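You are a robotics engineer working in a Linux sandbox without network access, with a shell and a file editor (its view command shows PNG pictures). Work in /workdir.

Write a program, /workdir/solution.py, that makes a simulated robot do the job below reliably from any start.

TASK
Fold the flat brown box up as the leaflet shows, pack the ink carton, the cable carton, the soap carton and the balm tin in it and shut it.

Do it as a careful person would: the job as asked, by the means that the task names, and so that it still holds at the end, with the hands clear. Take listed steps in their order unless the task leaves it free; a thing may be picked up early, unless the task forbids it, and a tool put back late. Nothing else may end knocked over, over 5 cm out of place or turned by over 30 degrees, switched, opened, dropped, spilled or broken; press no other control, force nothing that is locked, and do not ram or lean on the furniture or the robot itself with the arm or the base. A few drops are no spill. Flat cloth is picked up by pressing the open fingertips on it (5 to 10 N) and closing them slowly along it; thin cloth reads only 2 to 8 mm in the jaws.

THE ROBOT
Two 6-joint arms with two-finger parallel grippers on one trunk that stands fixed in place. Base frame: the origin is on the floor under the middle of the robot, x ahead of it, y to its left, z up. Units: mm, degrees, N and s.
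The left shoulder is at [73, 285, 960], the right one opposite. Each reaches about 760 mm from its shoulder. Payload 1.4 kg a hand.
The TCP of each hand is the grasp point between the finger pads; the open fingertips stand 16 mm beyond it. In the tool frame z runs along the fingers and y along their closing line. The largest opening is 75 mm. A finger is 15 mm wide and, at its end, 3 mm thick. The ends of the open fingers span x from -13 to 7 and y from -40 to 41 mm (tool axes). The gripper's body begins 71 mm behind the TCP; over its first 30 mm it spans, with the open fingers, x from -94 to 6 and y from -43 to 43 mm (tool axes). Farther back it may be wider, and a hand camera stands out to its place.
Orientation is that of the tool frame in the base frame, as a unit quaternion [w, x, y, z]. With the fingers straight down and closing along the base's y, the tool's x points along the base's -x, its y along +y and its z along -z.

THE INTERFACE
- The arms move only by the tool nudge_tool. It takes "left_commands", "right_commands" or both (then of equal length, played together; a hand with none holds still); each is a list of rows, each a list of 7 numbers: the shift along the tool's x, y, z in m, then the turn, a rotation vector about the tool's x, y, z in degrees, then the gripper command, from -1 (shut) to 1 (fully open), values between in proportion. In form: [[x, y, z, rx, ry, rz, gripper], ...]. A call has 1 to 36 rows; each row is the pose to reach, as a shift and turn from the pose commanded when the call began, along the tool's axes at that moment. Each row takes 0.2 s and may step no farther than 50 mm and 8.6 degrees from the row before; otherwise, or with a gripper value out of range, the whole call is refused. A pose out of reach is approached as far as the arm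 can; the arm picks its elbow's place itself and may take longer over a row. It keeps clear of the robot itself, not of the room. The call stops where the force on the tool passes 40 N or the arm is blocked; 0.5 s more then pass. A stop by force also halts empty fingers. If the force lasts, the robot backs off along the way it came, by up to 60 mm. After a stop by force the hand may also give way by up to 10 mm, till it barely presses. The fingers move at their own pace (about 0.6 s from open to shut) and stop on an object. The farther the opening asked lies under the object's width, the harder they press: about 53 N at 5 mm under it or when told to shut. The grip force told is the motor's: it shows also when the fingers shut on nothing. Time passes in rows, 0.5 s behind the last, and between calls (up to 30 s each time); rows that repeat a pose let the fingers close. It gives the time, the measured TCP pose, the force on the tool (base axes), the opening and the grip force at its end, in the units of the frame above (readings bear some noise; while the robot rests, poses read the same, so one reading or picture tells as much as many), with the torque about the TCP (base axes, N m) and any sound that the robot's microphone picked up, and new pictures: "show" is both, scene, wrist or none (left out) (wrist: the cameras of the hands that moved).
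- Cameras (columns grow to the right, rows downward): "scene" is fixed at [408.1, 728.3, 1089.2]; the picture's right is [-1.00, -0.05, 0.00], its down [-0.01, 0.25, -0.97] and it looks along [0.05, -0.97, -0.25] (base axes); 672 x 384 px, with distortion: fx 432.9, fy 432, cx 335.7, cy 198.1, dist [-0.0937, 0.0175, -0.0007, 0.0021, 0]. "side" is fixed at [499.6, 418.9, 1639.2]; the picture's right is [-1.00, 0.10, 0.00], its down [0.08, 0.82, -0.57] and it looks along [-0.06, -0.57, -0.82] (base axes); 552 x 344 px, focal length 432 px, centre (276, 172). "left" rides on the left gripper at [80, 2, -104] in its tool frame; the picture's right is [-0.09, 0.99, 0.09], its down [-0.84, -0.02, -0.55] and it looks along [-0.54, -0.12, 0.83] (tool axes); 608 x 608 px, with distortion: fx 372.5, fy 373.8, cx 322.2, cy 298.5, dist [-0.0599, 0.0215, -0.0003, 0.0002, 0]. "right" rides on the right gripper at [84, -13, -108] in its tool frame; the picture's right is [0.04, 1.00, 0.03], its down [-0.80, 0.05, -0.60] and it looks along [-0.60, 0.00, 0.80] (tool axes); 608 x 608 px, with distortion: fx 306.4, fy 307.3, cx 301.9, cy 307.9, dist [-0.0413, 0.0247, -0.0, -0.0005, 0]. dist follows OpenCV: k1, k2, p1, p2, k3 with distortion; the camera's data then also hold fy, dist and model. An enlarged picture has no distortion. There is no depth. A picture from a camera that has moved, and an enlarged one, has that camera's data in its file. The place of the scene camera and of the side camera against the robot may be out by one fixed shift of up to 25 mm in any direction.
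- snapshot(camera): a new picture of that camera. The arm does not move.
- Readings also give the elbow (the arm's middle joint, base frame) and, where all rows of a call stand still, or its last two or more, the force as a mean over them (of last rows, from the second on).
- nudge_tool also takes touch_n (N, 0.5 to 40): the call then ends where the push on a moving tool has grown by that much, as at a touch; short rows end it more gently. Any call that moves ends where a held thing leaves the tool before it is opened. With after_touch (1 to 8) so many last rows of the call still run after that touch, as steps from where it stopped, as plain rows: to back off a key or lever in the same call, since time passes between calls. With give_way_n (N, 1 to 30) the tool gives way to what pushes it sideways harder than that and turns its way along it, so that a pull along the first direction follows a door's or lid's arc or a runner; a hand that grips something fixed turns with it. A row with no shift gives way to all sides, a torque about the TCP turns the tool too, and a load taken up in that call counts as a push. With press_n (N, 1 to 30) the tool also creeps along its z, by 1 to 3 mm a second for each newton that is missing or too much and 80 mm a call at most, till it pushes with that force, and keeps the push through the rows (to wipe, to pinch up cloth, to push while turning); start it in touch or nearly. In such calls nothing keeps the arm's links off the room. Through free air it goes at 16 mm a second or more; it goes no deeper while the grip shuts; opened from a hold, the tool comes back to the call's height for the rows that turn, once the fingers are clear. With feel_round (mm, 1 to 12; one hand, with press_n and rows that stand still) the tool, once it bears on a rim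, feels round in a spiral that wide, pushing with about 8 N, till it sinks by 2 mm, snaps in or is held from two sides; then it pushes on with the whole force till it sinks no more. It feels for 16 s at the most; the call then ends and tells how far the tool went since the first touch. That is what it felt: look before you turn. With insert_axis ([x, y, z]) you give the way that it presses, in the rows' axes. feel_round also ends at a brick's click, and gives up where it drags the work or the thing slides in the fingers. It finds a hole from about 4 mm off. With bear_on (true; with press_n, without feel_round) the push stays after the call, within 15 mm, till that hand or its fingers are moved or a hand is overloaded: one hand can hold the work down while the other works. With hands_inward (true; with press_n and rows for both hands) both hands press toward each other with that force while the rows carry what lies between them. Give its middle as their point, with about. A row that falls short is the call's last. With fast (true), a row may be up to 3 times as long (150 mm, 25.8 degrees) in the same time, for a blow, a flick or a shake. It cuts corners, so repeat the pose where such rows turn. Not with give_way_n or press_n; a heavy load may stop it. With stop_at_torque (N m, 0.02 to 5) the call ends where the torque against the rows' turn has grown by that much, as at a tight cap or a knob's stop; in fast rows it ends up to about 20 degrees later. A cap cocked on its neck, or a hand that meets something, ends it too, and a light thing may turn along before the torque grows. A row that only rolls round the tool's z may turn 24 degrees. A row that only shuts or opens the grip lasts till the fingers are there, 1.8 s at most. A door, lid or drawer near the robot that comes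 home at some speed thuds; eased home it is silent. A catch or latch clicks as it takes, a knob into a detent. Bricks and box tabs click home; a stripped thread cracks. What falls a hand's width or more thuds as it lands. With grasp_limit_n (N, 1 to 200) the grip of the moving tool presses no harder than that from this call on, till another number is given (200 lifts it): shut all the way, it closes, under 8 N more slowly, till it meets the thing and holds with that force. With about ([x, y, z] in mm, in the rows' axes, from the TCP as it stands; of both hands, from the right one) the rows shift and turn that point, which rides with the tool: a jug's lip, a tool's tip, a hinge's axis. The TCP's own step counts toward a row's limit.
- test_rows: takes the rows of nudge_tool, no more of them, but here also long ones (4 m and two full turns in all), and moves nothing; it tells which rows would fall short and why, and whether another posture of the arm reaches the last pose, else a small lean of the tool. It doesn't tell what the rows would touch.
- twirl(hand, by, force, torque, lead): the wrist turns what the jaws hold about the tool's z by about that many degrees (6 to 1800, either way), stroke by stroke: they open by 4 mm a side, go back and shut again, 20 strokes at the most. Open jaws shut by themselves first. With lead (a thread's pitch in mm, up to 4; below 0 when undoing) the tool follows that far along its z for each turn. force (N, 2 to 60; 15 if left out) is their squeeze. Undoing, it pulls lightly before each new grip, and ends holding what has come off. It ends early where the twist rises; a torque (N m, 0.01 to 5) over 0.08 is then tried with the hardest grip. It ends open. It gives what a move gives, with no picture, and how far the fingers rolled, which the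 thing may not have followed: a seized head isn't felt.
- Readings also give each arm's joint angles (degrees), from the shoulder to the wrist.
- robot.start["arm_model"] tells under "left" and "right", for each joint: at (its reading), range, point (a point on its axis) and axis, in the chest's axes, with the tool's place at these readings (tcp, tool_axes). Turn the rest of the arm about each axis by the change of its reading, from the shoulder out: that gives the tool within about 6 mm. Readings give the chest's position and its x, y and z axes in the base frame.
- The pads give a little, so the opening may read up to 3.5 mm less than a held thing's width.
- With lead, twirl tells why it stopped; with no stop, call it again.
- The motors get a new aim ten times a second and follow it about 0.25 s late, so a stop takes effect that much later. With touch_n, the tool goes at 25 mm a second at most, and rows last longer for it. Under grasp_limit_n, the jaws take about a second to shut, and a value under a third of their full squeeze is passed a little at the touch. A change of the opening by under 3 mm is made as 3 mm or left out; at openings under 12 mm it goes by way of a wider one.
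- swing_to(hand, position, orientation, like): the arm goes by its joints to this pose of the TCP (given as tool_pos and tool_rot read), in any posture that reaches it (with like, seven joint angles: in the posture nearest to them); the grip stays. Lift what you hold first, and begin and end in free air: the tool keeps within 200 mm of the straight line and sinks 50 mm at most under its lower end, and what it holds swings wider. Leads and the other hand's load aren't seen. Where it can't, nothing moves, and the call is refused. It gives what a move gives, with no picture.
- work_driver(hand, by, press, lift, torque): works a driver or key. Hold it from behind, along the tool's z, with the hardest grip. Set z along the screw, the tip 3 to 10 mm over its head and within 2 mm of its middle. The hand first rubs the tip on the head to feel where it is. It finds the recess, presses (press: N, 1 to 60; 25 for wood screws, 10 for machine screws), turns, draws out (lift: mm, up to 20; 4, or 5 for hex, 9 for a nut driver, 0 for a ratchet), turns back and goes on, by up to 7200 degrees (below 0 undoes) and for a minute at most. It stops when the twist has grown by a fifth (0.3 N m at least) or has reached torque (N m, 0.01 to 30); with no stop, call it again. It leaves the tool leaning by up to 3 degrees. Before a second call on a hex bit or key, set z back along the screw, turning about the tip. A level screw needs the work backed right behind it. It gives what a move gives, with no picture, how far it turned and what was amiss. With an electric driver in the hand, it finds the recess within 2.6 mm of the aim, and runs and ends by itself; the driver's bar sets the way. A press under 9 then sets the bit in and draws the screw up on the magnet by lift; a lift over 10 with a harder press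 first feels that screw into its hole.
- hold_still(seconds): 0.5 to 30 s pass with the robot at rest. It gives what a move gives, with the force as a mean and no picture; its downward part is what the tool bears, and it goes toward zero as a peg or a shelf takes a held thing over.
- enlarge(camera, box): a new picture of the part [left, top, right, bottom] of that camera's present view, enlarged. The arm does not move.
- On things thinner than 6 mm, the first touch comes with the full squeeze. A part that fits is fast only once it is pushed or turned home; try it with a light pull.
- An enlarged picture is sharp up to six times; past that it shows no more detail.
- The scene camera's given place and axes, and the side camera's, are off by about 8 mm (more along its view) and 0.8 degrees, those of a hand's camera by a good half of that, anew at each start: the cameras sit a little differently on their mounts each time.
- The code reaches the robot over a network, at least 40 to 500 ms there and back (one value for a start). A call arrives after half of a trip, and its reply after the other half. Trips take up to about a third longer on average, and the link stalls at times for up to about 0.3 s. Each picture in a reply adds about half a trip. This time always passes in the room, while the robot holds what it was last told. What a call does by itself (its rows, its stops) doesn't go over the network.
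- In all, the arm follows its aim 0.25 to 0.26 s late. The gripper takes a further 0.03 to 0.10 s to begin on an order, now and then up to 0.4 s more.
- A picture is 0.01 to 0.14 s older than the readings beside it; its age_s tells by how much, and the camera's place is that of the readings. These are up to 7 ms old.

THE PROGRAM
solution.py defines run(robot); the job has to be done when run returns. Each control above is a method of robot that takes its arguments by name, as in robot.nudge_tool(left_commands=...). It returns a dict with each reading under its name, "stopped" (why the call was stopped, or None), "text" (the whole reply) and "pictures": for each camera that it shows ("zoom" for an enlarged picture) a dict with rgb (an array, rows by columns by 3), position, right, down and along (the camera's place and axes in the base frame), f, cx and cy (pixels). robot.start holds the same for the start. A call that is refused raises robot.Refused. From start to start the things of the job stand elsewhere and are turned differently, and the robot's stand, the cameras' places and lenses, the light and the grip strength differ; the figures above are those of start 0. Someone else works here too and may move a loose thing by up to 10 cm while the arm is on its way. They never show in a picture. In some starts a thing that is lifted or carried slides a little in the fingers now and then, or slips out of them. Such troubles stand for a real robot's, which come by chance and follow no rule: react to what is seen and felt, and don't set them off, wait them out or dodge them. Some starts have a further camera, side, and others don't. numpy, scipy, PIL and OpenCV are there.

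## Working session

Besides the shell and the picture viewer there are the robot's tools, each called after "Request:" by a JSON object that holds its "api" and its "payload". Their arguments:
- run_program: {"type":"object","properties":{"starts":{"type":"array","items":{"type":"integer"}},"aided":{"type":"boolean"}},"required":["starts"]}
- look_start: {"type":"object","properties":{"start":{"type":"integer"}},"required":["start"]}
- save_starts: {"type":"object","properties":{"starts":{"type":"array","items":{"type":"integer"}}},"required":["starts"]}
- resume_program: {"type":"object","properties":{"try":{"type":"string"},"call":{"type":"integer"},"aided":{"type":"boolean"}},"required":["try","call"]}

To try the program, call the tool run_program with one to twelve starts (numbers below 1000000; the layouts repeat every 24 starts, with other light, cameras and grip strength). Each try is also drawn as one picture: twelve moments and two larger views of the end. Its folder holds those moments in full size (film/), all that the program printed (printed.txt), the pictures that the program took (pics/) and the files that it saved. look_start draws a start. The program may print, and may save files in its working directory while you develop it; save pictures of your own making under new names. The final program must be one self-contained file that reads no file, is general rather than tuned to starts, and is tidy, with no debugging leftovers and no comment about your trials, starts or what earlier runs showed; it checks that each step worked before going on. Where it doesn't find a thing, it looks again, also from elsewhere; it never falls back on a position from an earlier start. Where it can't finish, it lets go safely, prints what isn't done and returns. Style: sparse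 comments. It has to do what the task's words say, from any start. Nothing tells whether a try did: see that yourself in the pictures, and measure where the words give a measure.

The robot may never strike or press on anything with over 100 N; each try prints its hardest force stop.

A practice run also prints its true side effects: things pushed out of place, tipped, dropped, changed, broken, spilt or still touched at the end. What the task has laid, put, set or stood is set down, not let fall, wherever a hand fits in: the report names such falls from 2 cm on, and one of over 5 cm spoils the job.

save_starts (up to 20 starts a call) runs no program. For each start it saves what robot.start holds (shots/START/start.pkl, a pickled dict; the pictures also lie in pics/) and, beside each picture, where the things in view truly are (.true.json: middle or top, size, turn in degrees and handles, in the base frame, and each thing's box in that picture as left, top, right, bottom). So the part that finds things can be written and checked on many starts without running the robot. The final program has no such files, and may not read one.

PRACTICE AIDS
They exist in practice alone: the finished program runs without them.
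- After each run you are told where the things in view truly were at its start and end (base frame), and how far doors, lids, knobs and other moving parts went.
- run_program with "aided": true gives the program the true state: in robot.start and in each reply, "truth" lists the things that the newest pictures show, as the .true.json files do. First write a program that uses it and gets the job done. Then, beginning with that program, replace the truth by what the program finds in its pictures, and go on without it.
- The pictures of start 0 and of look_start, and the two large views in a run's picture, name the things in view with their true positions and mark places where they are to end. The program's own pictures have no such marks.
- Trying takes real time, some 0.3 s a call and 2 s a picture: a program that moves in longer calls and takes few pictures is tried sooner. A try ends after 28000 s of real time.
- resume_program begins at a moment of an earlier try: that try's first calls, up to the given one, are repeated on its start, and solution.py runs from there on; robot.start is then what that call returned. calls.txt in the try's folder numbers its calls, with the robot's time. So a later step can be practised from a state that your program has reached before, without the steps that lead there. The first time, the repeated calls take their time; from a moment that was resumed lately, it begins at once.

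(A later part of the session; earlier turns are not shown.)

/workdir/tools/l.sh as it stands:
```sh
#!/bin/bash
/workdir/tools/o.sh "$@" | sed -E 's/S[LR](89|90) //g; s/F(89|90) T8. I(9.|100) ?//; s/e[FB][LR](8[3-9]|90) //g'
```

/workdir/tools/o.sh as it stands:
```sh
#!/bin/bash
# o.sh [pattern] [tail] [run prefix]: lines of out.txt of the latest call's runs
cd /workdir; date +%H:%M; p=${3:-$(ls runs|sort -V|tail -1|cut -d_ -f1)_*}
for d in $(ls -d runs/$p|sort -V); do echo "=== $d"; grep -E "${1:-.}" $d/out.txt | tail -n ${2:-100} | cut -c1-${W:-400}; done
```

Request:
{"api": "run_program", "payload": {"starts": [0,2,5,8,10,3], "aided": true}}

```text
start 0: the program ran to its end; ended at 767 s after 338 calls; force stops 0; side effects: none; picture: runs/052_start0/film.png
truly, at the start (base frame, mm): flat brown box middle [513.0, -147.0, 742.0], turned 78.0 degrees; ink carton middle [355.0, 115.0, 749.0], turned 169.0 degrees; flat brown box inside top [511.0, -147.0, 744.0], turned 78.0 degrees; cable carton middle [472.0, 96.0, 749.0], turned 160.0 degrees; soap carton middle [449.0, -369.0, 750.0], turned 72.0 degrees; balm tin middle [535.0, -343.0, 750.0], turned -176.0 degrees; flat brown box right lid wing middle [360.0, 0.0, 742.0], turned to 0.0 degrees (shut 90.0, open 0.0); flat brown box lid flap middle [259.0, -91.0, 742.0], turned to -0.0 degrees (shut 90.0, open 0.0); flat brown box lid middle [339.0, -109.0, 742.0], turned to 0.1 degrees (shut 90.0, open 0.0); flat brown box right back ear middle [450.0, -9.0, 742.0], turned to -0.0 degrees (shut 90.0, open 0.0); flat brown box back wall middle [423.0, -128.0, 742.0], turned to -0.1 degrees (shut 90.0, open 0.0); flat brown box left lid wing middle [312.0, -216.0, 742.0], turned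 to 0.0 degrees (shut 90.0, open 0.0); flat brown box right side middle [539.0, -29.0, 742.0], turned to -0.0 degrees (shut 90.0, open 0.0); flat brown box left back ear middle [397.0, -246.0, 742.0], turned to -0.0 degrees (shut 90.0, open 0.0); flat brown box left side middle [486.0, -266.0, 742.0], turned to -0.0 degrees (shut 90.0, open 0.0); flat brown box right front ear middle [629.0, -49.0, 742.0], turned to -0.0 degrees (shut 90.0, open 0.0)
truly, at the end (base frame, mm): flat brown box middle [358.0, 0.0, 742.0], turned -92.0 degrees; ink carton middle [379.0, 246.0, 749.0], turned -91.0 degrees; flat brown box inside top [360.0, 0.0, 744.0], turned -92.0 degrees; cable carton middle [421.0, 406.0, 749.0], turned -89.0 degrees; soap carton middle [449.0, -369.0, 750.0], turned 72.0 degrees; balm tin middle [322.0, -336.0, 750.0], turned -170.0 degrees; flat brown box left side middle [362.0, 97.0, 767.0], turned to 88.7 degrees (shut 90.0, open 0.0); flat brown box left front ear middle [298.0, 70.0, 768.0], turned to 89.6 degrees (shut 90.0, open 0.0); flat brown box left back ear middle [427.0, 66.0, 768.0], turned to 84.3 degrees (shut 90.0, open 0.0); flat brown box left lid wing middle [502.0, 105.0, 828.0], turned to 0.0 degrees (shut 90.0, open 0.0); flat brown box wall top middle [295.0, 2.0, 793.0], turned to 80.7 degrees (shut 90.0, open 0.0); flat brown box inner wall middle [299.0, 2.0, 769.0], turned to 98.4 degrees (shut 90.0, open 0.0); flat brown box front wall middle [292.0, 2.0, 767.0], turned to 89.5 degrees (shut 90.0, open 0.0); flat brown box right side middle [355.0, -97.0, 767.0], turned to 88.8 degrees (shut 90.0, open 0.0); flat brown box back wall middle [445.0, -3.0, 758.0], turned to 38.0 degrees (shut 90.0, open 0.0); flat brown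 box right front ear middle [293.0, -66.0, 768.0], turned to 89.6 degrees (shut 90.0, open 0.0)
truly, parts that move: flat brown box right lid wing turns from 90 (shut) to 0 (open) degrees: 0 at the start, 0 to 25.2 on the way, 14.2 at the end; flat brown box lid flap turns from 90 (shut) to 0 (open) degrees: -0 at the start, -0 to 0.1 on the way, 0.1 at the end; flat brown box lid turns from 90 (shut) to 0 (open) degrees: 0.1 at the start, -0.1 to 45.7 on the way, 20.1 at the end; flat brown box right back ear turns from 90 (shut) to 0 (open) degrees: -0 at the start, -70.8 to 142 on the way, 84.5 at the end; flat brown box back wall turns from 90 (shut) to 0 (open) degrees: -0.1 at the start, -0.9 to 38.8 on the way, 38 at the end; flat brown box left lid wing turns from 90 (shut) to 0 (open) degrees: 0 at the start, 0 to 0 on the way, 0 at the end; flat brown box right side turns from 90 (shut) to 0 (open) degrees: -0 at the start, -0 to 158.7 on the way, 88.8 at the end; flat brown box left back ear turns from 90 (shut) to 0 (open) degrees: -0 at the start, -68.8 to 142.3 on the way, 84.3 at the end
exception

start 2: the program ran to its end; ended at 522 s after 199 calls; force stops 1, the hardest at 40 N; side effects: flat box is still touched; flat box front is still touched; picture: runs/052_start2/film.png
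truly, at the start (base frame, mm): flat brown box middle [474.0, -48.0, 746.0], turned -90.0 degrees; ink carton middle [371.0, -267.0, 753.0], turned 23.0 degrees; flat brown box inside top [476.0, -48.0, 747.0], turned -90.0 degrees; cable carton middle [565.0, 179.0, 753.0], turned 54.0 degrees; soap carton middle [465.0, 219.0, 753.0], turned -168.0 degrees; balm tin middle [464.0, -268.0, 753.0], turned -96.0 degrees; flat brown box left front ear middle [382.0, 74.0, 746.0], turned to -0.0 degrees (shut 90.0, open 0.0); flat brown box inner wall middle [326.0, -47.0, 746.0], turned to -0.0 degrees (shut 90.0, open 0.0); flat brown box wall top middle [354.0, -47.0, 746.0], turned to -0.0 degrees (shut 90.0, open 0.0); flat brown box front wall middle [382.0, -47.0, 746.0], turned to -0.0 degrees (shut 90.0, open 0.0); flat brown box left side middle [475.0, 74.0, 746.0], turned to 0.0 degrees (shut 90.0, open 0.0); flat brown box right front ear middle [381.0, -169.0, 746.0], turned to -0.0 degrees (shut 90.0, open 0.0); flat brown box right side middle [473.0, -170.0, 746.0], turned to 0.0 degrees (shut 90.0, open 0.0); flat brown box left back ear middle [566.0, 73.0, 746.0], turned to 0.0 degrees (shut 90.0, open 0.0); flat brown box back wall middle [566.0, -49.0, 746.0], turned to -0.0 degrees (shut 90.0, open 0.0); flat brown box right back ear middle [564.0, -170.0, 746.0], turned to 0.0 degrees (shut 90.0, open 0.0)
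truly, at the end (base frame, mm): flat brown box middle [441.0, -7.0, 746.0], turned -88.0 degrees; ink carton middle [371.0, -267.0, 753.0], turned 23.0 degrees; flat brown box inside top [443.0, -6.0, 747.0], turned -88.0 degrees; cable carton middle [394.0, 326.0, 753.0], turned 92.0 degrees; soap carton middle [465.0, 219.0, 753.0], turned -168.0 degrees; balm tin middle [464.0, -268.0, 753.0], turned -96.0 degrees; flat brown box left back ear middle [507.0, 66.0, 772.0], turned to 80.0 degrees (shut 90.0, open 0.0); flat brown box right front ear middle [379.0, -77.0, 771.0], turned to 87.9 degrees (shut 90.0, open 0.0); flat brown box left side middle [438.0, 91.0, 771.0], turned to 86.8 degrees (shut 90.0, open 0.0); flat brown box inner wall middle [362.0, -9.0, 796.0], turned to 57.1 degrees (shut 90.0, open 0.0); flat brown box wall top middle [339.0, -10.0, 784.0], turned to 56.1 degrees (shut 90.0, open 0.0); flat brown box front wall middle [356.0, -9.0, 763.0], turned to 43.6 degrees (shut 90.0, open 0.0); flat brown box back wall middle [533.0, -3.0, 746.0], turned to 0.0 degrees (shut 90.0, open 0.0); flat brown box left front ear middle [373.0, 60.0, 772.0], turned to 84.7 degrees (shut 90.0, open 0.0); flat brown box right side middle [444.0, -104.0, 771.0], turned to 88.4 degrees (shut 90.0, open 0.0); flat brown box right back ear middle [511.0, -74.0, 771.0], turned to 81.0 degrees (shut 90.0, open 0.0)
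truly, parts that move: flat brown box left front ear turns from 90 (shut) to 0 (open) degrees: -0 at the start, -62.2 to 146.2 on the way, 84.7 at the end; flat brown box inner wall turns from 90 (shut) to 0 (open) degrees: -0 at the start, -0 to 103.6 on the way, 57.1 at the end; flat brown box wall top turns from 90 (shut) to 0 (open) degrees: -0 at the start, -0 to 98.3 on the way, 56.1 at the end; flat brown box front wall turns from 90 (shut) to 0 (open) degrees: -0 at the start, -0 to 90.6 on the way, 43.6 at the end; flat brown box left side turns from 90 (shut) to 0 (open) degrees: 0 at the start, 0 to 156.1 on the way, 86.8 at the end; flat brown box right front ear turns from 90 (shut) to 0 (open) degrees: -0 at the start, -71.3 to 152 on the way, 87.9 at the end; flat brown box right side turns from 90 (shut) to 0 (open) degrees: 0 at the start, 0 to 158.8 on the way, 88.4 at the end; flat brown box left back ear turns from 90 (shut) to 0 (open) degrees: 0 at the start, -62.1 to 140.9 on the way, 80 at the end
exception

start 5: the program ran to its end; ended at 914 s after 371 calls; force stops 0; side effects: flat box roll is still touched; picture: runs/052_start5/film.png
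truly, at the start (base frame, mm): flat brown box middle [379.0, -51.0, 746.0], turned -128.0 degrees; ink carton middle [263.0, 143.0, 753.0], turned 43.0 degrees; flat brown box inside top [381.0, -52.0, 747.0], turned -128.0 degrees; cable carton middle [367.0, 119.0, 756.0], turned 63.0 degrees; soap carton middle [306.0, -299.0, 753.0], turned -161.0 degrees; balm tin middle [418.0, -337.0, 753.0], turned -82.0 degrees; flat brown box wall top middle [284.0, 23.0, 746.0], turned to -0.0 degrees (shut 90.0, open 0.0); flat brown box inner wall middle [262.0, 40.0, 746.0], turned to -0.0 degrees (shut 90.0, open 0.0); flat brown box front wall middle [307.0, 5.0, 746.0], turned to -0.0 degrees (shut 90.0, open 0.0); flat brown box right back ear middle [378.0, -203.0, 746.0], turned to 0.0 degrees (shut 90.0, open 0.0); flat brown box right side middle [305.0, -147.0, 746.0], turned to 0.0 degrees (shut 90.0, open 0.0); flat brown box left front ear middle [380.0, 102.0, 746.0], turned to -0.0 degrees (shut 90.0, open 0.0); flat brown box right front ear middle [232.0, -91.0, 746.0], turned to -0.0 degrees (shut 90.0, open 0.0); flat brown box right lid wing middle [455.0, -249.0, 746.0], turned to 0.0 degrees (shut 90.0, open 0.0); flat brown box left side middle [454.0, 46.0, 746.0], turned to -0.0 degrees (shut 90.0, open 0.0); flat brown box back wall middle [452.0, -107.0, 746.0], turned to -0.0 degrees (shut 90.0, open 0.0)
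truly, at the end (base frame, mm): flat brown box middle [215.0, -28.0, 747.0], turned -149.0 degrees; ink carton middle [191.0, -51.0, 756.0], turned 30.0 degrees; cable carton middle [260.0, -16.0, 759.0], turned 32.0 degrees; soap carton middle [186.0, -58.0, 774.0], turned -150.0 degrees; balm tin middle [250.0, -16.0, 776.0], turned -132.0 degrees; flat brown box lid flap middle [284.0, -153.0, 903.0], turned to 89.0 degrees (shut 90.0, open 0.0); flat brown box lid middle [279.0, -142.0, 839.0], turned to 13.0 degrees (shut 90.0, open 0.0); flat brown box left lid wing middle [347.0, -85.0, 853.0], turned to 103.0 degrees (shut 90.0, open 0.0); hub cover middle [588.0, 264.0, 757.0], turned 77.0 degrees; flat brown box right lid wing middle [188.0, -180.0, 847.0], turned to 73.2 degrees (shut 90.0, open 0.0); flat brown box back wall middle [257.0, -101.0, 767.0], turned to 46.6 degrees (shut 90.0, open 0.0); flat brown box left back ear middle [307.0, -49.0, 776.0], turned to 85.8 degrees (shut 90.0, open 0.0); flat brown box right back ear middle [189.0, -118.0, 770.0], turned to 88.2 degrees (shut 90.0, open 0.0); flat brown box left front ear middle [240.0, 61.0, 773.0], turned to 89.7 degrees (shut 90.0, open 0.0); flat brown box left side middle [298.0, 21.0, 775.0], turned to 88.9 degrees (shut 90.0, open 0.0); dust cap middle [685.0, 244.0, 750.0], turned 54.0 degrees
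truly, parts that move: flat brown box wall top turns from 90 (shut) to 0 (open) degrees: -0 at the start, -0 to 98.3 on the way, 84.5 at the end; flat brown box inner wall turns from 90 (shut) to 0 (open) degrees: -0 at the start, -0 to 105.5 on the way, 97.8 at the end; flat brown box front wall turns from 90 (shut) to 0 (open) degrees: -0 at the start, -0 to 90.6 on the way, 89.5 at the end; flat brown box right back ear turns from 90 (shut) to 0 (open) degrees: 0 at the start, -71.9 to 144.1 on the way, 88.2 at the end; flat brown box right side turns from 90 (shut) to 0 (open) degrees: 0 at the start, 0 to 159 on the way, 91.5 at the end; flat brown box left front ear turns from 90 (shut) to 0 (open) degrees: -0 at the start, -69.7 to 149.2 on the way, 89.7 at the end; flat brown box right front ear turns from 90 (shut) to 0 (open) degrees: -0 at the start, -72 to 151.7 on the way, 89.9 at the end; flat brown box right lid wing turns from 90 (shut) to 0 (open) degrees: 0 at the start, 0 to 137.9 on the way, 73.2 at the end
exception

start 8: the program ran to its end; ended at 425 s after 184 calls; force stops 0; side effects: none; picture: runs/052_start8/film.png
truly, at the start (base frame, mm): flat brown box middle [296.0, -70.0, 738.0], turned -101.0 degrees; ink carton middle [489.0, -312.0, 745.0], turned -154.0 degrees; flat brown box inside top [297.0, -71.0, 739.0], turned -101.0 degrees; cable carton middle [318.0, 167.0, 745.0], turned -77.0 degrees; soap carton middle [297.0, -298.0, 745.0], turned -115.0 degrees; balm tin middle [441.0, 138.0, 746.0], turned 108.0 degrees; flat brown box right back ear middle [362.0, -207.0, 738.0], turned to -0.0 degrees (shut 90.0, open 0.0); flat brown box right side middle [272.0, -190.0, 738.0], turned to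 -0.0 degrees (shut 90.0, open 0.0); flat brown box right lid wing middle [452.0, -214.0, 738.0], turned to 0.0 degrees (shut 90.0, open 0.0); flat brown box back wall middle [386.0, -88.0, 738.0], turned to -0.1 degrees (shut 90.0, open 0.0); flat brown box left front ear middle [228.0, 67.0, 738.0], turned to -0.0 degrees (shut 90.0, open 0.0); flat brown box left side middle [319.0, 49.0, 738.0], turned to -0.0 degrees (shut 90.0, open 0.0); flat brown box right front ear middle [182.0, -172.0, 738.0], turned to -0.0 degrees (shut 90.0, open 0.0); flat brown box lid middle [471.0, -104.0, 738.0], turned to 0.1 degrees (shut 90.0, open 0.0); flat brown box front wall middle [205.0, -53.0, 738.0], turned to -0.1 degrees (shut 90.0, open 0.0); flat brown box wall top middle [178.0, -47.0, 738.0], turned to 0.0 degrees (shut 90.0, open 0.0)
truly, at the end (base frame, mm): flat brown box middle [405.0, -23.0, 738.0], turned -96.0 degrees; ink carton middle [489.0, -312.0, 745.0], turned -154.0 degrees; flat brown box inside top [407.0, -23.0, 739.0], turned -96.0 degrees; cable carton middle [358.0, 224.0, 745.0], turned -78.0 degrees; soap carton middle [297.0, -298.0, 745.0], turned -115.0 degrees; balm tin middle [387.0, 343.0, 746.0], turned 132.0 degrees; flat brown box left front ear middle [348.0, 52.0, 764.0], turned to 86.6 degrees (shut 90.0, open 0.0); flat brown box right side middle [394.0, -120.0, 763.0], turned to 87.3 degrees (shut 90.0, open 0.0); flat brown box left side middle [416.0, 74.0, 763.0], turned to 87.6 degrees (shut 90.0, open 0.0); flat brown box right front ear middle [333.0, -84.0, 764.0], turned to 87.9 degrees (shut 90.0, open 0.0); flat brown box right back ear middle [466.0, -101.0, 764.0], turned to 78.2 degrees (shut 90.0, open 0.0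); flat brown box inner wall middle [264.0, -7.0, 770.0], turned to 1.4 degrees (shut 90.0, open 0.0); flat brown box wall top middle [290.0, -10.0, 758.0], turned to 1.3 degrees (shut 90.0, open 0.0); flat brown box front wall middle [316.0, -13.0, 747.0], turned to 22.2 degrees (shut 90.0, open 0.0); flat brown box left back ear middle [481.0, 39.0, 764.0], turned to 78.1 degrees (shut 90.0, open 0.0); flat brown box right lid wing middle [573.0, -153.0, 738.0], turned to 0.0 degrees (shut 90.0, open 0.0)
truly, parts that move: flat brown box right back ear turns from 90 (shut) to 0 (open) degrees: -0 at the start, -71.5 to 137.6 on the way, 78.2 at the end; flat brown box right side turns from 90 (shut) to 0 (open) degrees: -0 at the start, -0 to 158.8 on the way, 87.3 at the end; flat brown box right lid wing turns from 90 (shut) to 0 (open) degrees: 0 at the start, 0 to 0 on the way, 0 at the end; flat brown box back wall turns from 90 (shut) to 0 (open) degrees: -0.1 at the start, -1.7 to 0 on the way, 0 at the end; flat brown box left front ear turns from 90 (shut) to 0 (open) degrees: -0 at the start, -68.5 to 151.5 on the way, 86.6 at the end; flat brown box left side turns from 90 (shut) to 0 (open) degrees: -0 at the start, -0 to 157.9 on the way, 87.6 at the end; flat brown box right front ear turns from 90 (shut) to 0 (open) degrees: -0 at the start, -71.5 to 154 on the way, 87.9 at the end; flat brown box lid turns from 90 (shut) to 0 (open) degrees: 0.1 at the start, -0.3 to 0.1 on the way, -0.1 at the end
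exception

start 10: the program ran to its end; ended at 318 s after 147 calls; force stops 0; side effects: flat box is still touched; picture: runs/052_start10/film.png
truly, at the start (base frame, mm): flat brown box middle [459.0, 74.0, 741.0], turned -117.0 degrees; ink carton middle [656.0, 254.0, 749.0], turned -121.0 degrees; flat brown box inside top [460.0, 73.0, 743.0], turned -117.0 degrees; cable carton middle [348.0, 398.0, 748.0], turned 151.0 degrees; soap carton middle [620.0, -167.0, 751.0], turned 19.0 degrees; balm tin middle [339.0, -127.0, 749.0], turned 2.0 degrees; flat brown box right front ear middle [321.0, 8.0, 741.0], turned to -0.0 degrees (shut 90.0, open 0.0); flat brown box inner wall middle [327.0, 141.0, 741.0], turned to 0.0 degrees (shut 90.0, open 0.0); flat brown box wall top middle [352.0, 129.0, 741.0], turned to 0.0 degrees (shut 90.0, open 0.0); flat brown box left front ear middle [432.0, 224.0, 741.0], turned to 0.0 degrees (shut 90.0, open 0.0); flat brown box front wall middle [377.0, 116.0, 741.0], turned to 0.0 degrees (shut 90.0, open 0.0); flat brown box right side middle [404.0, -34.0, 741.0], turned to -0.0 degrees (shut 90.0, open 0.0); flat brown box left side middle [514.0, 183.0, 741.0], turned to -0.0 degrees (shut 90.0, open 0.0); flat brown box right back ear middle [485.0, -75.0, 741.0], turned to 0.0 degrees (shut 90.0, open 0.0); flat brown box back wall middle [541.0, 33.0, 741.0], turned to 0.0 degrees (shut 90.0, open 0.0); flat brown box left back ear middle [595.0, 141.0, 741.0], turned to 0.0 degrees (shut 90.0, open 0.0)
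truly, at the end (base frame, mm): flat brown box middle [416.0, 24.0, 741.0], turned -93.0 degrees; ink carton middle [656.0, 254.0, 749.0], turned -121.0 degrees; flat brown box inside top [418.0, 24.0, 743.0], turned -93.0 degrees; cable carton middle [348.0, 398.0, 748.0], turned 151.0 degrees; soap carton middle [500.0, -196.0, 750.0], turned 89.0 degrees; balm tin middle [410.0, 323.0, 749.0], turned 59.0 degrees; flat brown box right side middle [411.0, -73.0, 767.0], turned to 88.0 degrees (shut 90.0, open 0.0); flat brown box back wall middle [508.0, 19.0, 741.0], turned to 0.0 degrees (shut 90.0, open 0.0); flat brown box front wall middle [325.0, 29.0, 741.0], turned to 0.0 degrees (shut 90.0, open 0.0); flat brown box right back ear middle [496.0, -95.0, 766.0], turned to -36.7 degrees (shut 90.0, open 0.0); flat brown box right front ear middle [324.0, -86.0, 766.0], turned to -36.7 degrees (shut 90.0, open 0.0); flat brown box wall top middle [296.0, 30.0, 741.0], turned to -0.0 degrees (shut 90.0, open 0.0); flat brown box left side middle [422.0, 121.0, 767.0], turned to 87.5 degrees (shut 90.0, open 0.0); flat brown box inner wall middle [269.0, 32.0, 741.0], turned to -0.0 degrees (shut 90.0, open 0.0); flat brown box left back ear middle [509.0, 133.0, 766.0], turned to -35.1 degrees (shut 90.0, open 0.0); flat brown box left front ear middle [336.0, 143.0, 766.0], turned to -35.1 degrees (shut 90.0, open 0.0)
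truly, parts that move: flat brown box right front ear turns from 90 (shut) to 0 (open) degrees: -0 at the start, -72.6 to 0.1 on the way, -36.7 at the end; flat brown box inner wall turns from 90 (shut) to 0 (open) degrees: 0 at the start, 0 to 0 on the way, -0 at the end; flat brown box wall top turns from 90 (shut) to 0 (open) degrees: 0 at the start, 0 to 0 on the way, -0 at the end; flat brown box left front ear turns from 90 (shut) to 0 (open) degrees: 0 at the start, -70.2 to 0 on the way, -35.1 at the end; flat brown box front wall turns from 90 (shut) to 0 (open) degrees: 0 at the start, 0 to 0 on the way, 0 at the end; flat brown box right side turns from 90 (shut) to 0 (open) degrees: -0 at the start, -0 to 159.2 on the way, 88 at the end; flat brown box left side turns from 90 (shut) to 0 (open) degrees: -0 at the start, -0 to 158.5 on the way, 87.5 at the end; flat brown box right back ear turns from 90 (shut) to 0 (open) degrees: 0 at the start, -72.6 to 0 on the way, -36.7 at the end
exception

start 3: the program ran to its end; ended at 871 s after 362 calls; force stops 0; side effects: none; picture: runs/052_start3/film.png
truly, at the start (base frame, mm): flat brown box middle [428.0, 166.0, 740.0], turned -70.0 degrees; ink carton middle [312.0, 352.0, 747.0], turned 75.0 degrees; flat brown box inside top [429.0, 167.0, 741.0], turned -70.0 degrees; cable carton middle [536.0, 362.0, 749.0], turned -78.0 degrees; soap carton middle [400.0, -81.0, 747.0], turned -45.0 degrees; balm tin middle [511.0, -34.0, 747.0], turned -42.0 degrees; flat brown box left front ear middle [300.0, 249.0, 740.0], turned to -0.0 degrees (shut 90.0, open 0.0); flat brown box left side middle [386.0, 281.0, 740.0], turned to -0.0 degrees (shut 90.0, open 0.0); flat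 brown box front wall middle [342.0, 135.0, 740.0], turned to -0.0 degrees (shut 90.0, open 0.0); flat brown box wall top middle [315.0, 125.0, 740.0], turned to 0.0 degrees (shut 90.0, open 0.0); flat brown box inner wall middle [289.0, 116.0, 740.0], turned to 0.0 degrees (shut 90.0, open 0.0); flat brown box left back ear middle [472.0, 312.0, 740.0], turned to 0.0 degrees (shut 90.0, open 0.0); flat brown box back wall middle [514.0, 197.0, 740.0], turned to -0.0 degrees (shut 90.0, open 0.0); flat brown box right front ear middle [382.0, 20.0, 740.0], turned to -0.0 degrees (shut 90.0, open 0.0); flat brown box right side middle [469.0, 52.0, 740.0], turned to 0.0 degrees (shut 90.0, open 0.0); flat brown box left lid wing middle [561.0, 332.0, 740.0], turned to -0.0 degrees (shut 90.0, open 0.0)
truly, at the end (base frame, mm): flat brown box middle [333.0, 28.0, 740.0], turned -93.0 degrees; ink carton middle [338.0, -5.0, 750.0], turned 88.0 degrees; flat brown box inside top [335.0, 28.0, 741.0], turned -93.0 degrees; cable carton middle [342.0, 70.0, 750.0], turned -92.0 degrees; soap carton middle [336.0, -4.0, 768.0], turned 87.0 degrees; balm tin middle [339.0, 69.0, 768.0], turned -28.0 degrees; flat brown box left lid wing middle [481.0, 132.0, 806.0], turned to 0.0 degrees (shut 90.0, open 0.0); flat brown box right lid wing middle [467.0, -88.0, 808.0], turned to 14.5 degrees (shut 90.0, open 0.0); flat brown box left side middle [338.0, 125.0, 765.0], turned to 88.8 degrees (shut 90.0, open 0.0); flat brown box left back ear middle [404.0, 94.0, 765.0], turned to 80.0 degrees (shut 90.0, open 0.0); flat brown box left front ear middle [273.0, 99.0, 766.0], turned to 89.6 degrees (shut 90.0, open 0.0); flat brown box right side middle [328.0, -69.0, 765.0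], turned to 88.8 degrees (shut 90.0, open 0.0); flat brown box lid flap middle [510.0, 20.0, 877.0], turned to 0.0 degrees (shut 90.0, open 0.0); flat brown box right back ear middle [398.0, -45.0, 765.0], turned to 79.2 degrees (shut 90.0, open 0.0); flat brown box lid middle [475.0, 21.0, 803.0], turned to 56.6 degrees (shut 90.0, open 0.0); flat brown box wall top middle [270.0, 31.0, 791.0], turned to 79.6 degrees (shut 90.0, open 0.0)
truly, parts that move: flat brown box left front ear turns from 90 (shut) to 0 (open) degrees: -0 at the start, -70.6 to 153.5 on the way, 89.6 at the end; flat brown box left side turns from 90 (shut) to 0 (open) degrees: -0 at the start, -0 to 158.5 on the way, 88.8 at the end; flat brown box front wall turns from 90 (shut) to 0 (open) degrees: -0 at the start, -0 to 90.6 on the way, 89.5 at the end; flat brown box wall top turns from 90 (shut) to 0 (open) degrees: 0 at the start, 0 to 98.3 on the way, 79.6 at the end; flat brown box inner wall turns from 90 (shut) to 0 (open) degrees: 0 at the start, 0 to 108.5 on the way, 99.4 at the end; flat brown box left back ear turns from 90 (shut) to 0 (open) degrees: 0 at the start, -70.5 to 141.3 on the way, 80 at the end; flat brown box back wall turns from 90 (shut) to 0 (open) degrees: -0 at the start, -0.9 to 8.8 on the way, 8.3 at the end; flat brown box right front ear turns from 90 (shut) to 0 (open) degrees: -0 at the start, -70.6 to 150.2 on the way, 89.6 at the end
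```

```bash
cd /workdir && W=170 tools/l.sh '^## (>|EXC|MISS|[0-9]+ [0-9]+s (lay_out|tip|raise|roll|fold_w|fold_f|lower|shut|end))' 14 | cut -c1-170
```

```text
12:22
=== runs/052_start0
## 151 275s lay_out() | 414,-12,742,-88,0 
## 247 539s tip_forward(right) | 425,-7,742,-94,0 SL86 SR87 eBL80 eBR80 F22
## 257 573s raise_front(right) | 425,-6,742,-94,0 SL88 SR88 eBL80 eBR80 F46 T48 I15
## > 262 attempt/roll_front stopped in row 6 (right hand): the held thing left the tool; the commanded pose is now the measured one
## MISS 272 Missed("the front wall's tabs did not click home")
## > 283 attempt/roll_front stopped in row 5 (right hand): the held thing left the tool; the commanded pose is now the measured one
## > 289 attempt/roll_front heard: click, click
## 293 672s roll_front(right) | 425,-5,742,-94,0 eBL80 eBR80 
## 303 703s raise_lid(right) | 360,-4,743,-91,0 SR89? B39 L39? wR14
## EXC <run_path>.Failed: the cable carton could not be packed [('go', 1696), ('pack', 1518)]
## 338 767s end | 358,0,742,-92,0 eBR84? B38 L20? wR14?
=== runs/052_start2
## 69 128s lay_out() | 431,-19,746,-90,0 
## 164 410s tip_forward(right) | 434,-14,746,-93,0 SL86 SR88 eBL80 eBR81 F23
## 174 447s raise_front(right) | 432,-12,746,-93,0 SL87 SR88 eBL80 eBR81 F48 T54 I8
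## > 180 attempt/roll_front stopped in row 6 (right hand): the held thing left the tool; the commanded pose is now the measured one
## MISS 189 Missed("the front wall's tabs did not click home")
## > 199 attempt/roll_front stopped in row 9 (right hand): the force on the tool passed its limit at 40 N (the readings are from after the stop); the commande
## EXC <run_path>.Failed: stopped in row 9 (right hand): the force on the tool passed its limit at 40 N (the readings are from after the stop); the commanded pose is now 
## 199 522s end | 441,-7,746,-88,0 SL87 SR88 eBL80 eBR81 F44 T56 I57
=== runs/052_start3
## 111 208s lay_out() | 395,24,740,-88,0 
## 206 478s tip_forward(right) | 399,28,740,-91,0 SL88 SR87 eBL80 eBR79 F23
## 216 513s raise_front(right) | 399,30,740,-91,0 SL88 SR88 eBL80 eBR79 F47 T53 I8
## > 222 attempt/roll_front stopped in row 7 (right hand): the held thing left the tool; the commanded pose is now the measured one
## 231 561s roll_front(right) | 399,31,740,-91,0 SL88 eBL80 eBR79 F90 T70 I108
## 241 593s raise_lid(right) | 332,20,740,-92,0 SR89? eBL80 eBR79 F90 T75 I105 B9 L109? wR15
## 318 768s fold_wing(left) | 325,23,740,-90,0 eFR90? eBL80 eBR79 F90? T78? I101? B9 L58 wR14
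## 324 790s fold_wing(right) | 325,23,740,-90,0 eFL90? eBL80 eBR79 F90? T78? I101? B9 L58 wR14
## 331 811s fold_flap(right) | 325,23,740,-90,0 SR89? eFR90? eBL80 eBR79 F90? T78 I101? B8 L57 wR14
## 336 824s lower_lid(left) | 325,23,740,-90,0 eBL80 eBR79 F90 T78 I101 B8? L57? wR14?
## > 344 close_lid/shut heard: click, click
## 352 856s shut(right) | 333,28,740,-93,0 SL89? SR89? eBL80 eBR79 B8 L57 wR14?
## 362 871s end | 333,28,740,-93,0 eFR90? eBL80 eBR79 F90? T80 I99? B8? L57 wR14
=== runs/052_start5
## 238 595s roll_front(right) | 404,-2,746,-96,0 eBL80 eBR82 
## 248 628s raise_lid(right) | 342,0,746,-91,0 SR89? B38 L40? wR7
## 323 800s fold_wing(left) | 329,1,746,-91,0 eFR90? F90? T81? I98? B59 L31 wL154 wR10
## > 328 close_lid/fold_wing stopped in row 9 (left hand): the held thing left the tool; the commanded pose is now the measured one
## 330 824s fold_wing(right) | 325,17,746,-92,0 eFR90? F90? T81? I98? B56 L32 wL167 wR138
## 337 845s fold_flap(right) | 327,14,746,-91,0 SR89? eFR90? F90? T81 I98? B60 L27 fl55 wL166 wR78
## 342 859s lower_lid(left) | 322,12,746,-90,0 SR89? eFL90? eFR90? eBR87? B81 L49 fl90 wL103 wR74
## > 345 close_lid/shut stopped in row 7 (right hand): the held thing left the tool; the commanded pose is now the measured one
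## > 358 close_lid/shut stopped in row 6 (right hand): the held thing left the tool; the commanded pose is now the measured one
## 359 895s shut(right) | 277,9,746,-94,0 SL89? SR89? eFL90? eFR90? B90 L32 fl148 wL103 wR73
## > 360 look_from/rise stopped in row 3 (right hand): the held thing left the tool; the commanded pose is now the measured one
## > 362 look_from/travel stopped in row 19 (right hand): the held thing left the tool; the commanded pose is now the measured one
## EXC <run_path>.Failed: the box was not found again [('go', 1696), ('close_lid', 1587), ('locate', 1685), ('w', 1657), ('locate', 975)]
## 371 914s end | 215,-28,747,-149,2 SR92? eFR90? F90? T84? I98? B47 L13 fl89 wL103 wR73
=== runs/052_start8
## 89 152s lay_out() | 406,-26,738,-91,0 
## 184 424s tip_forward(right) | 405,-23,738,-96,0 SL88 SR87 eBL78 eBR78 F22
## EXC <run_path>.Failed: the right hand cannot reach [239. -57. 768.] [('go', 1696), ('make_tray', 1562), ('attempt', 990), ('w', 1657), ('raise_front', 1131), ('hop', 1
## 184 424s end | 405,-23,738,-96,0 SL88 SR87 eBL78 eBR78 F22
=== runs/052_start10
## 114 223s lay_out() | 415,24,741,-93,0 
## EXC <run_path>.Failed: the left hand cannot reach [359. 137. 799.] [('go', 1696), ('make_tray', 1560), ('attempt', 990), ('w', 1657), ('fold_ear', 1100), ('hop', 1003)
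## 147 317s end | 416,24,741,-93,0 SL88 SR88 eFL-35 eFR-37 eBL-35 eBR-37
```

```bash
cd /workdir && wc -l src/*.py && cat tools/full.txt && cat tools/b.sh tools/l.sh && ls runs 2>/dev/null | tail -12; ls
```

```text
    69 src/a_math.py
   263 src/b_arm.py
    75 src/base0.py
   356 src/c_see.py
   184 src/c_table.py
     1 src/cal.py
   428 src/d_fold.py
   105 src/dbg.py
    49 src/dbg0.py
    21 src/e1.py
    16 src/e2.py
    30 src/e3.py
    31 src/e4.py
    18 src/e5.py
    20 src/e6.py
    24 src/e7.py
     7 src/e8.py
    21 src/e9.py
   289 src/e_pack.py
    38 src/kin0.py
  2045 total
def go(j,b,l,r):
    watch(j); j.take_stock(); j.lay_out(); j.make_tray(); j.open_lid(); j.pack(); j.close_lid()
def run(robot): debug(robot,go,MARKS)
#!/bin/bash
# tools/b.sh [run call] < tail   : builds solution.py (debug); with run+call embeds that saved state
cd /workdir; cat > /tmp/tail.py; cat src/[a-e]_*.py src/dbg.py /tmp/tail.py > solution.py
[ -n "$1" ] && python -c "
import base64,zlib;print('STATE=',base64.b64encode(zlib.compress(open('runs/$1/st_$2.pkl','rb').read())))" >> solution.py
python -m py_compile solution.py
#!/bin/bash
/workdir/tools/o.sh "$@" | sed -E 's/S[LR](89|90) //g; s/F(89|90) T8. I(9.|100) ?//; s/e[FB][LR](8[3-9]|90) //g'
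049_start11
049_start2
049_start5
049_start8
050_start8
051_start8
052_start0
052_start10
052_start2
052_start3
052_start5
052_start8
__pycache__
pics
runs
shots
solution.py
src
start0
tools
```

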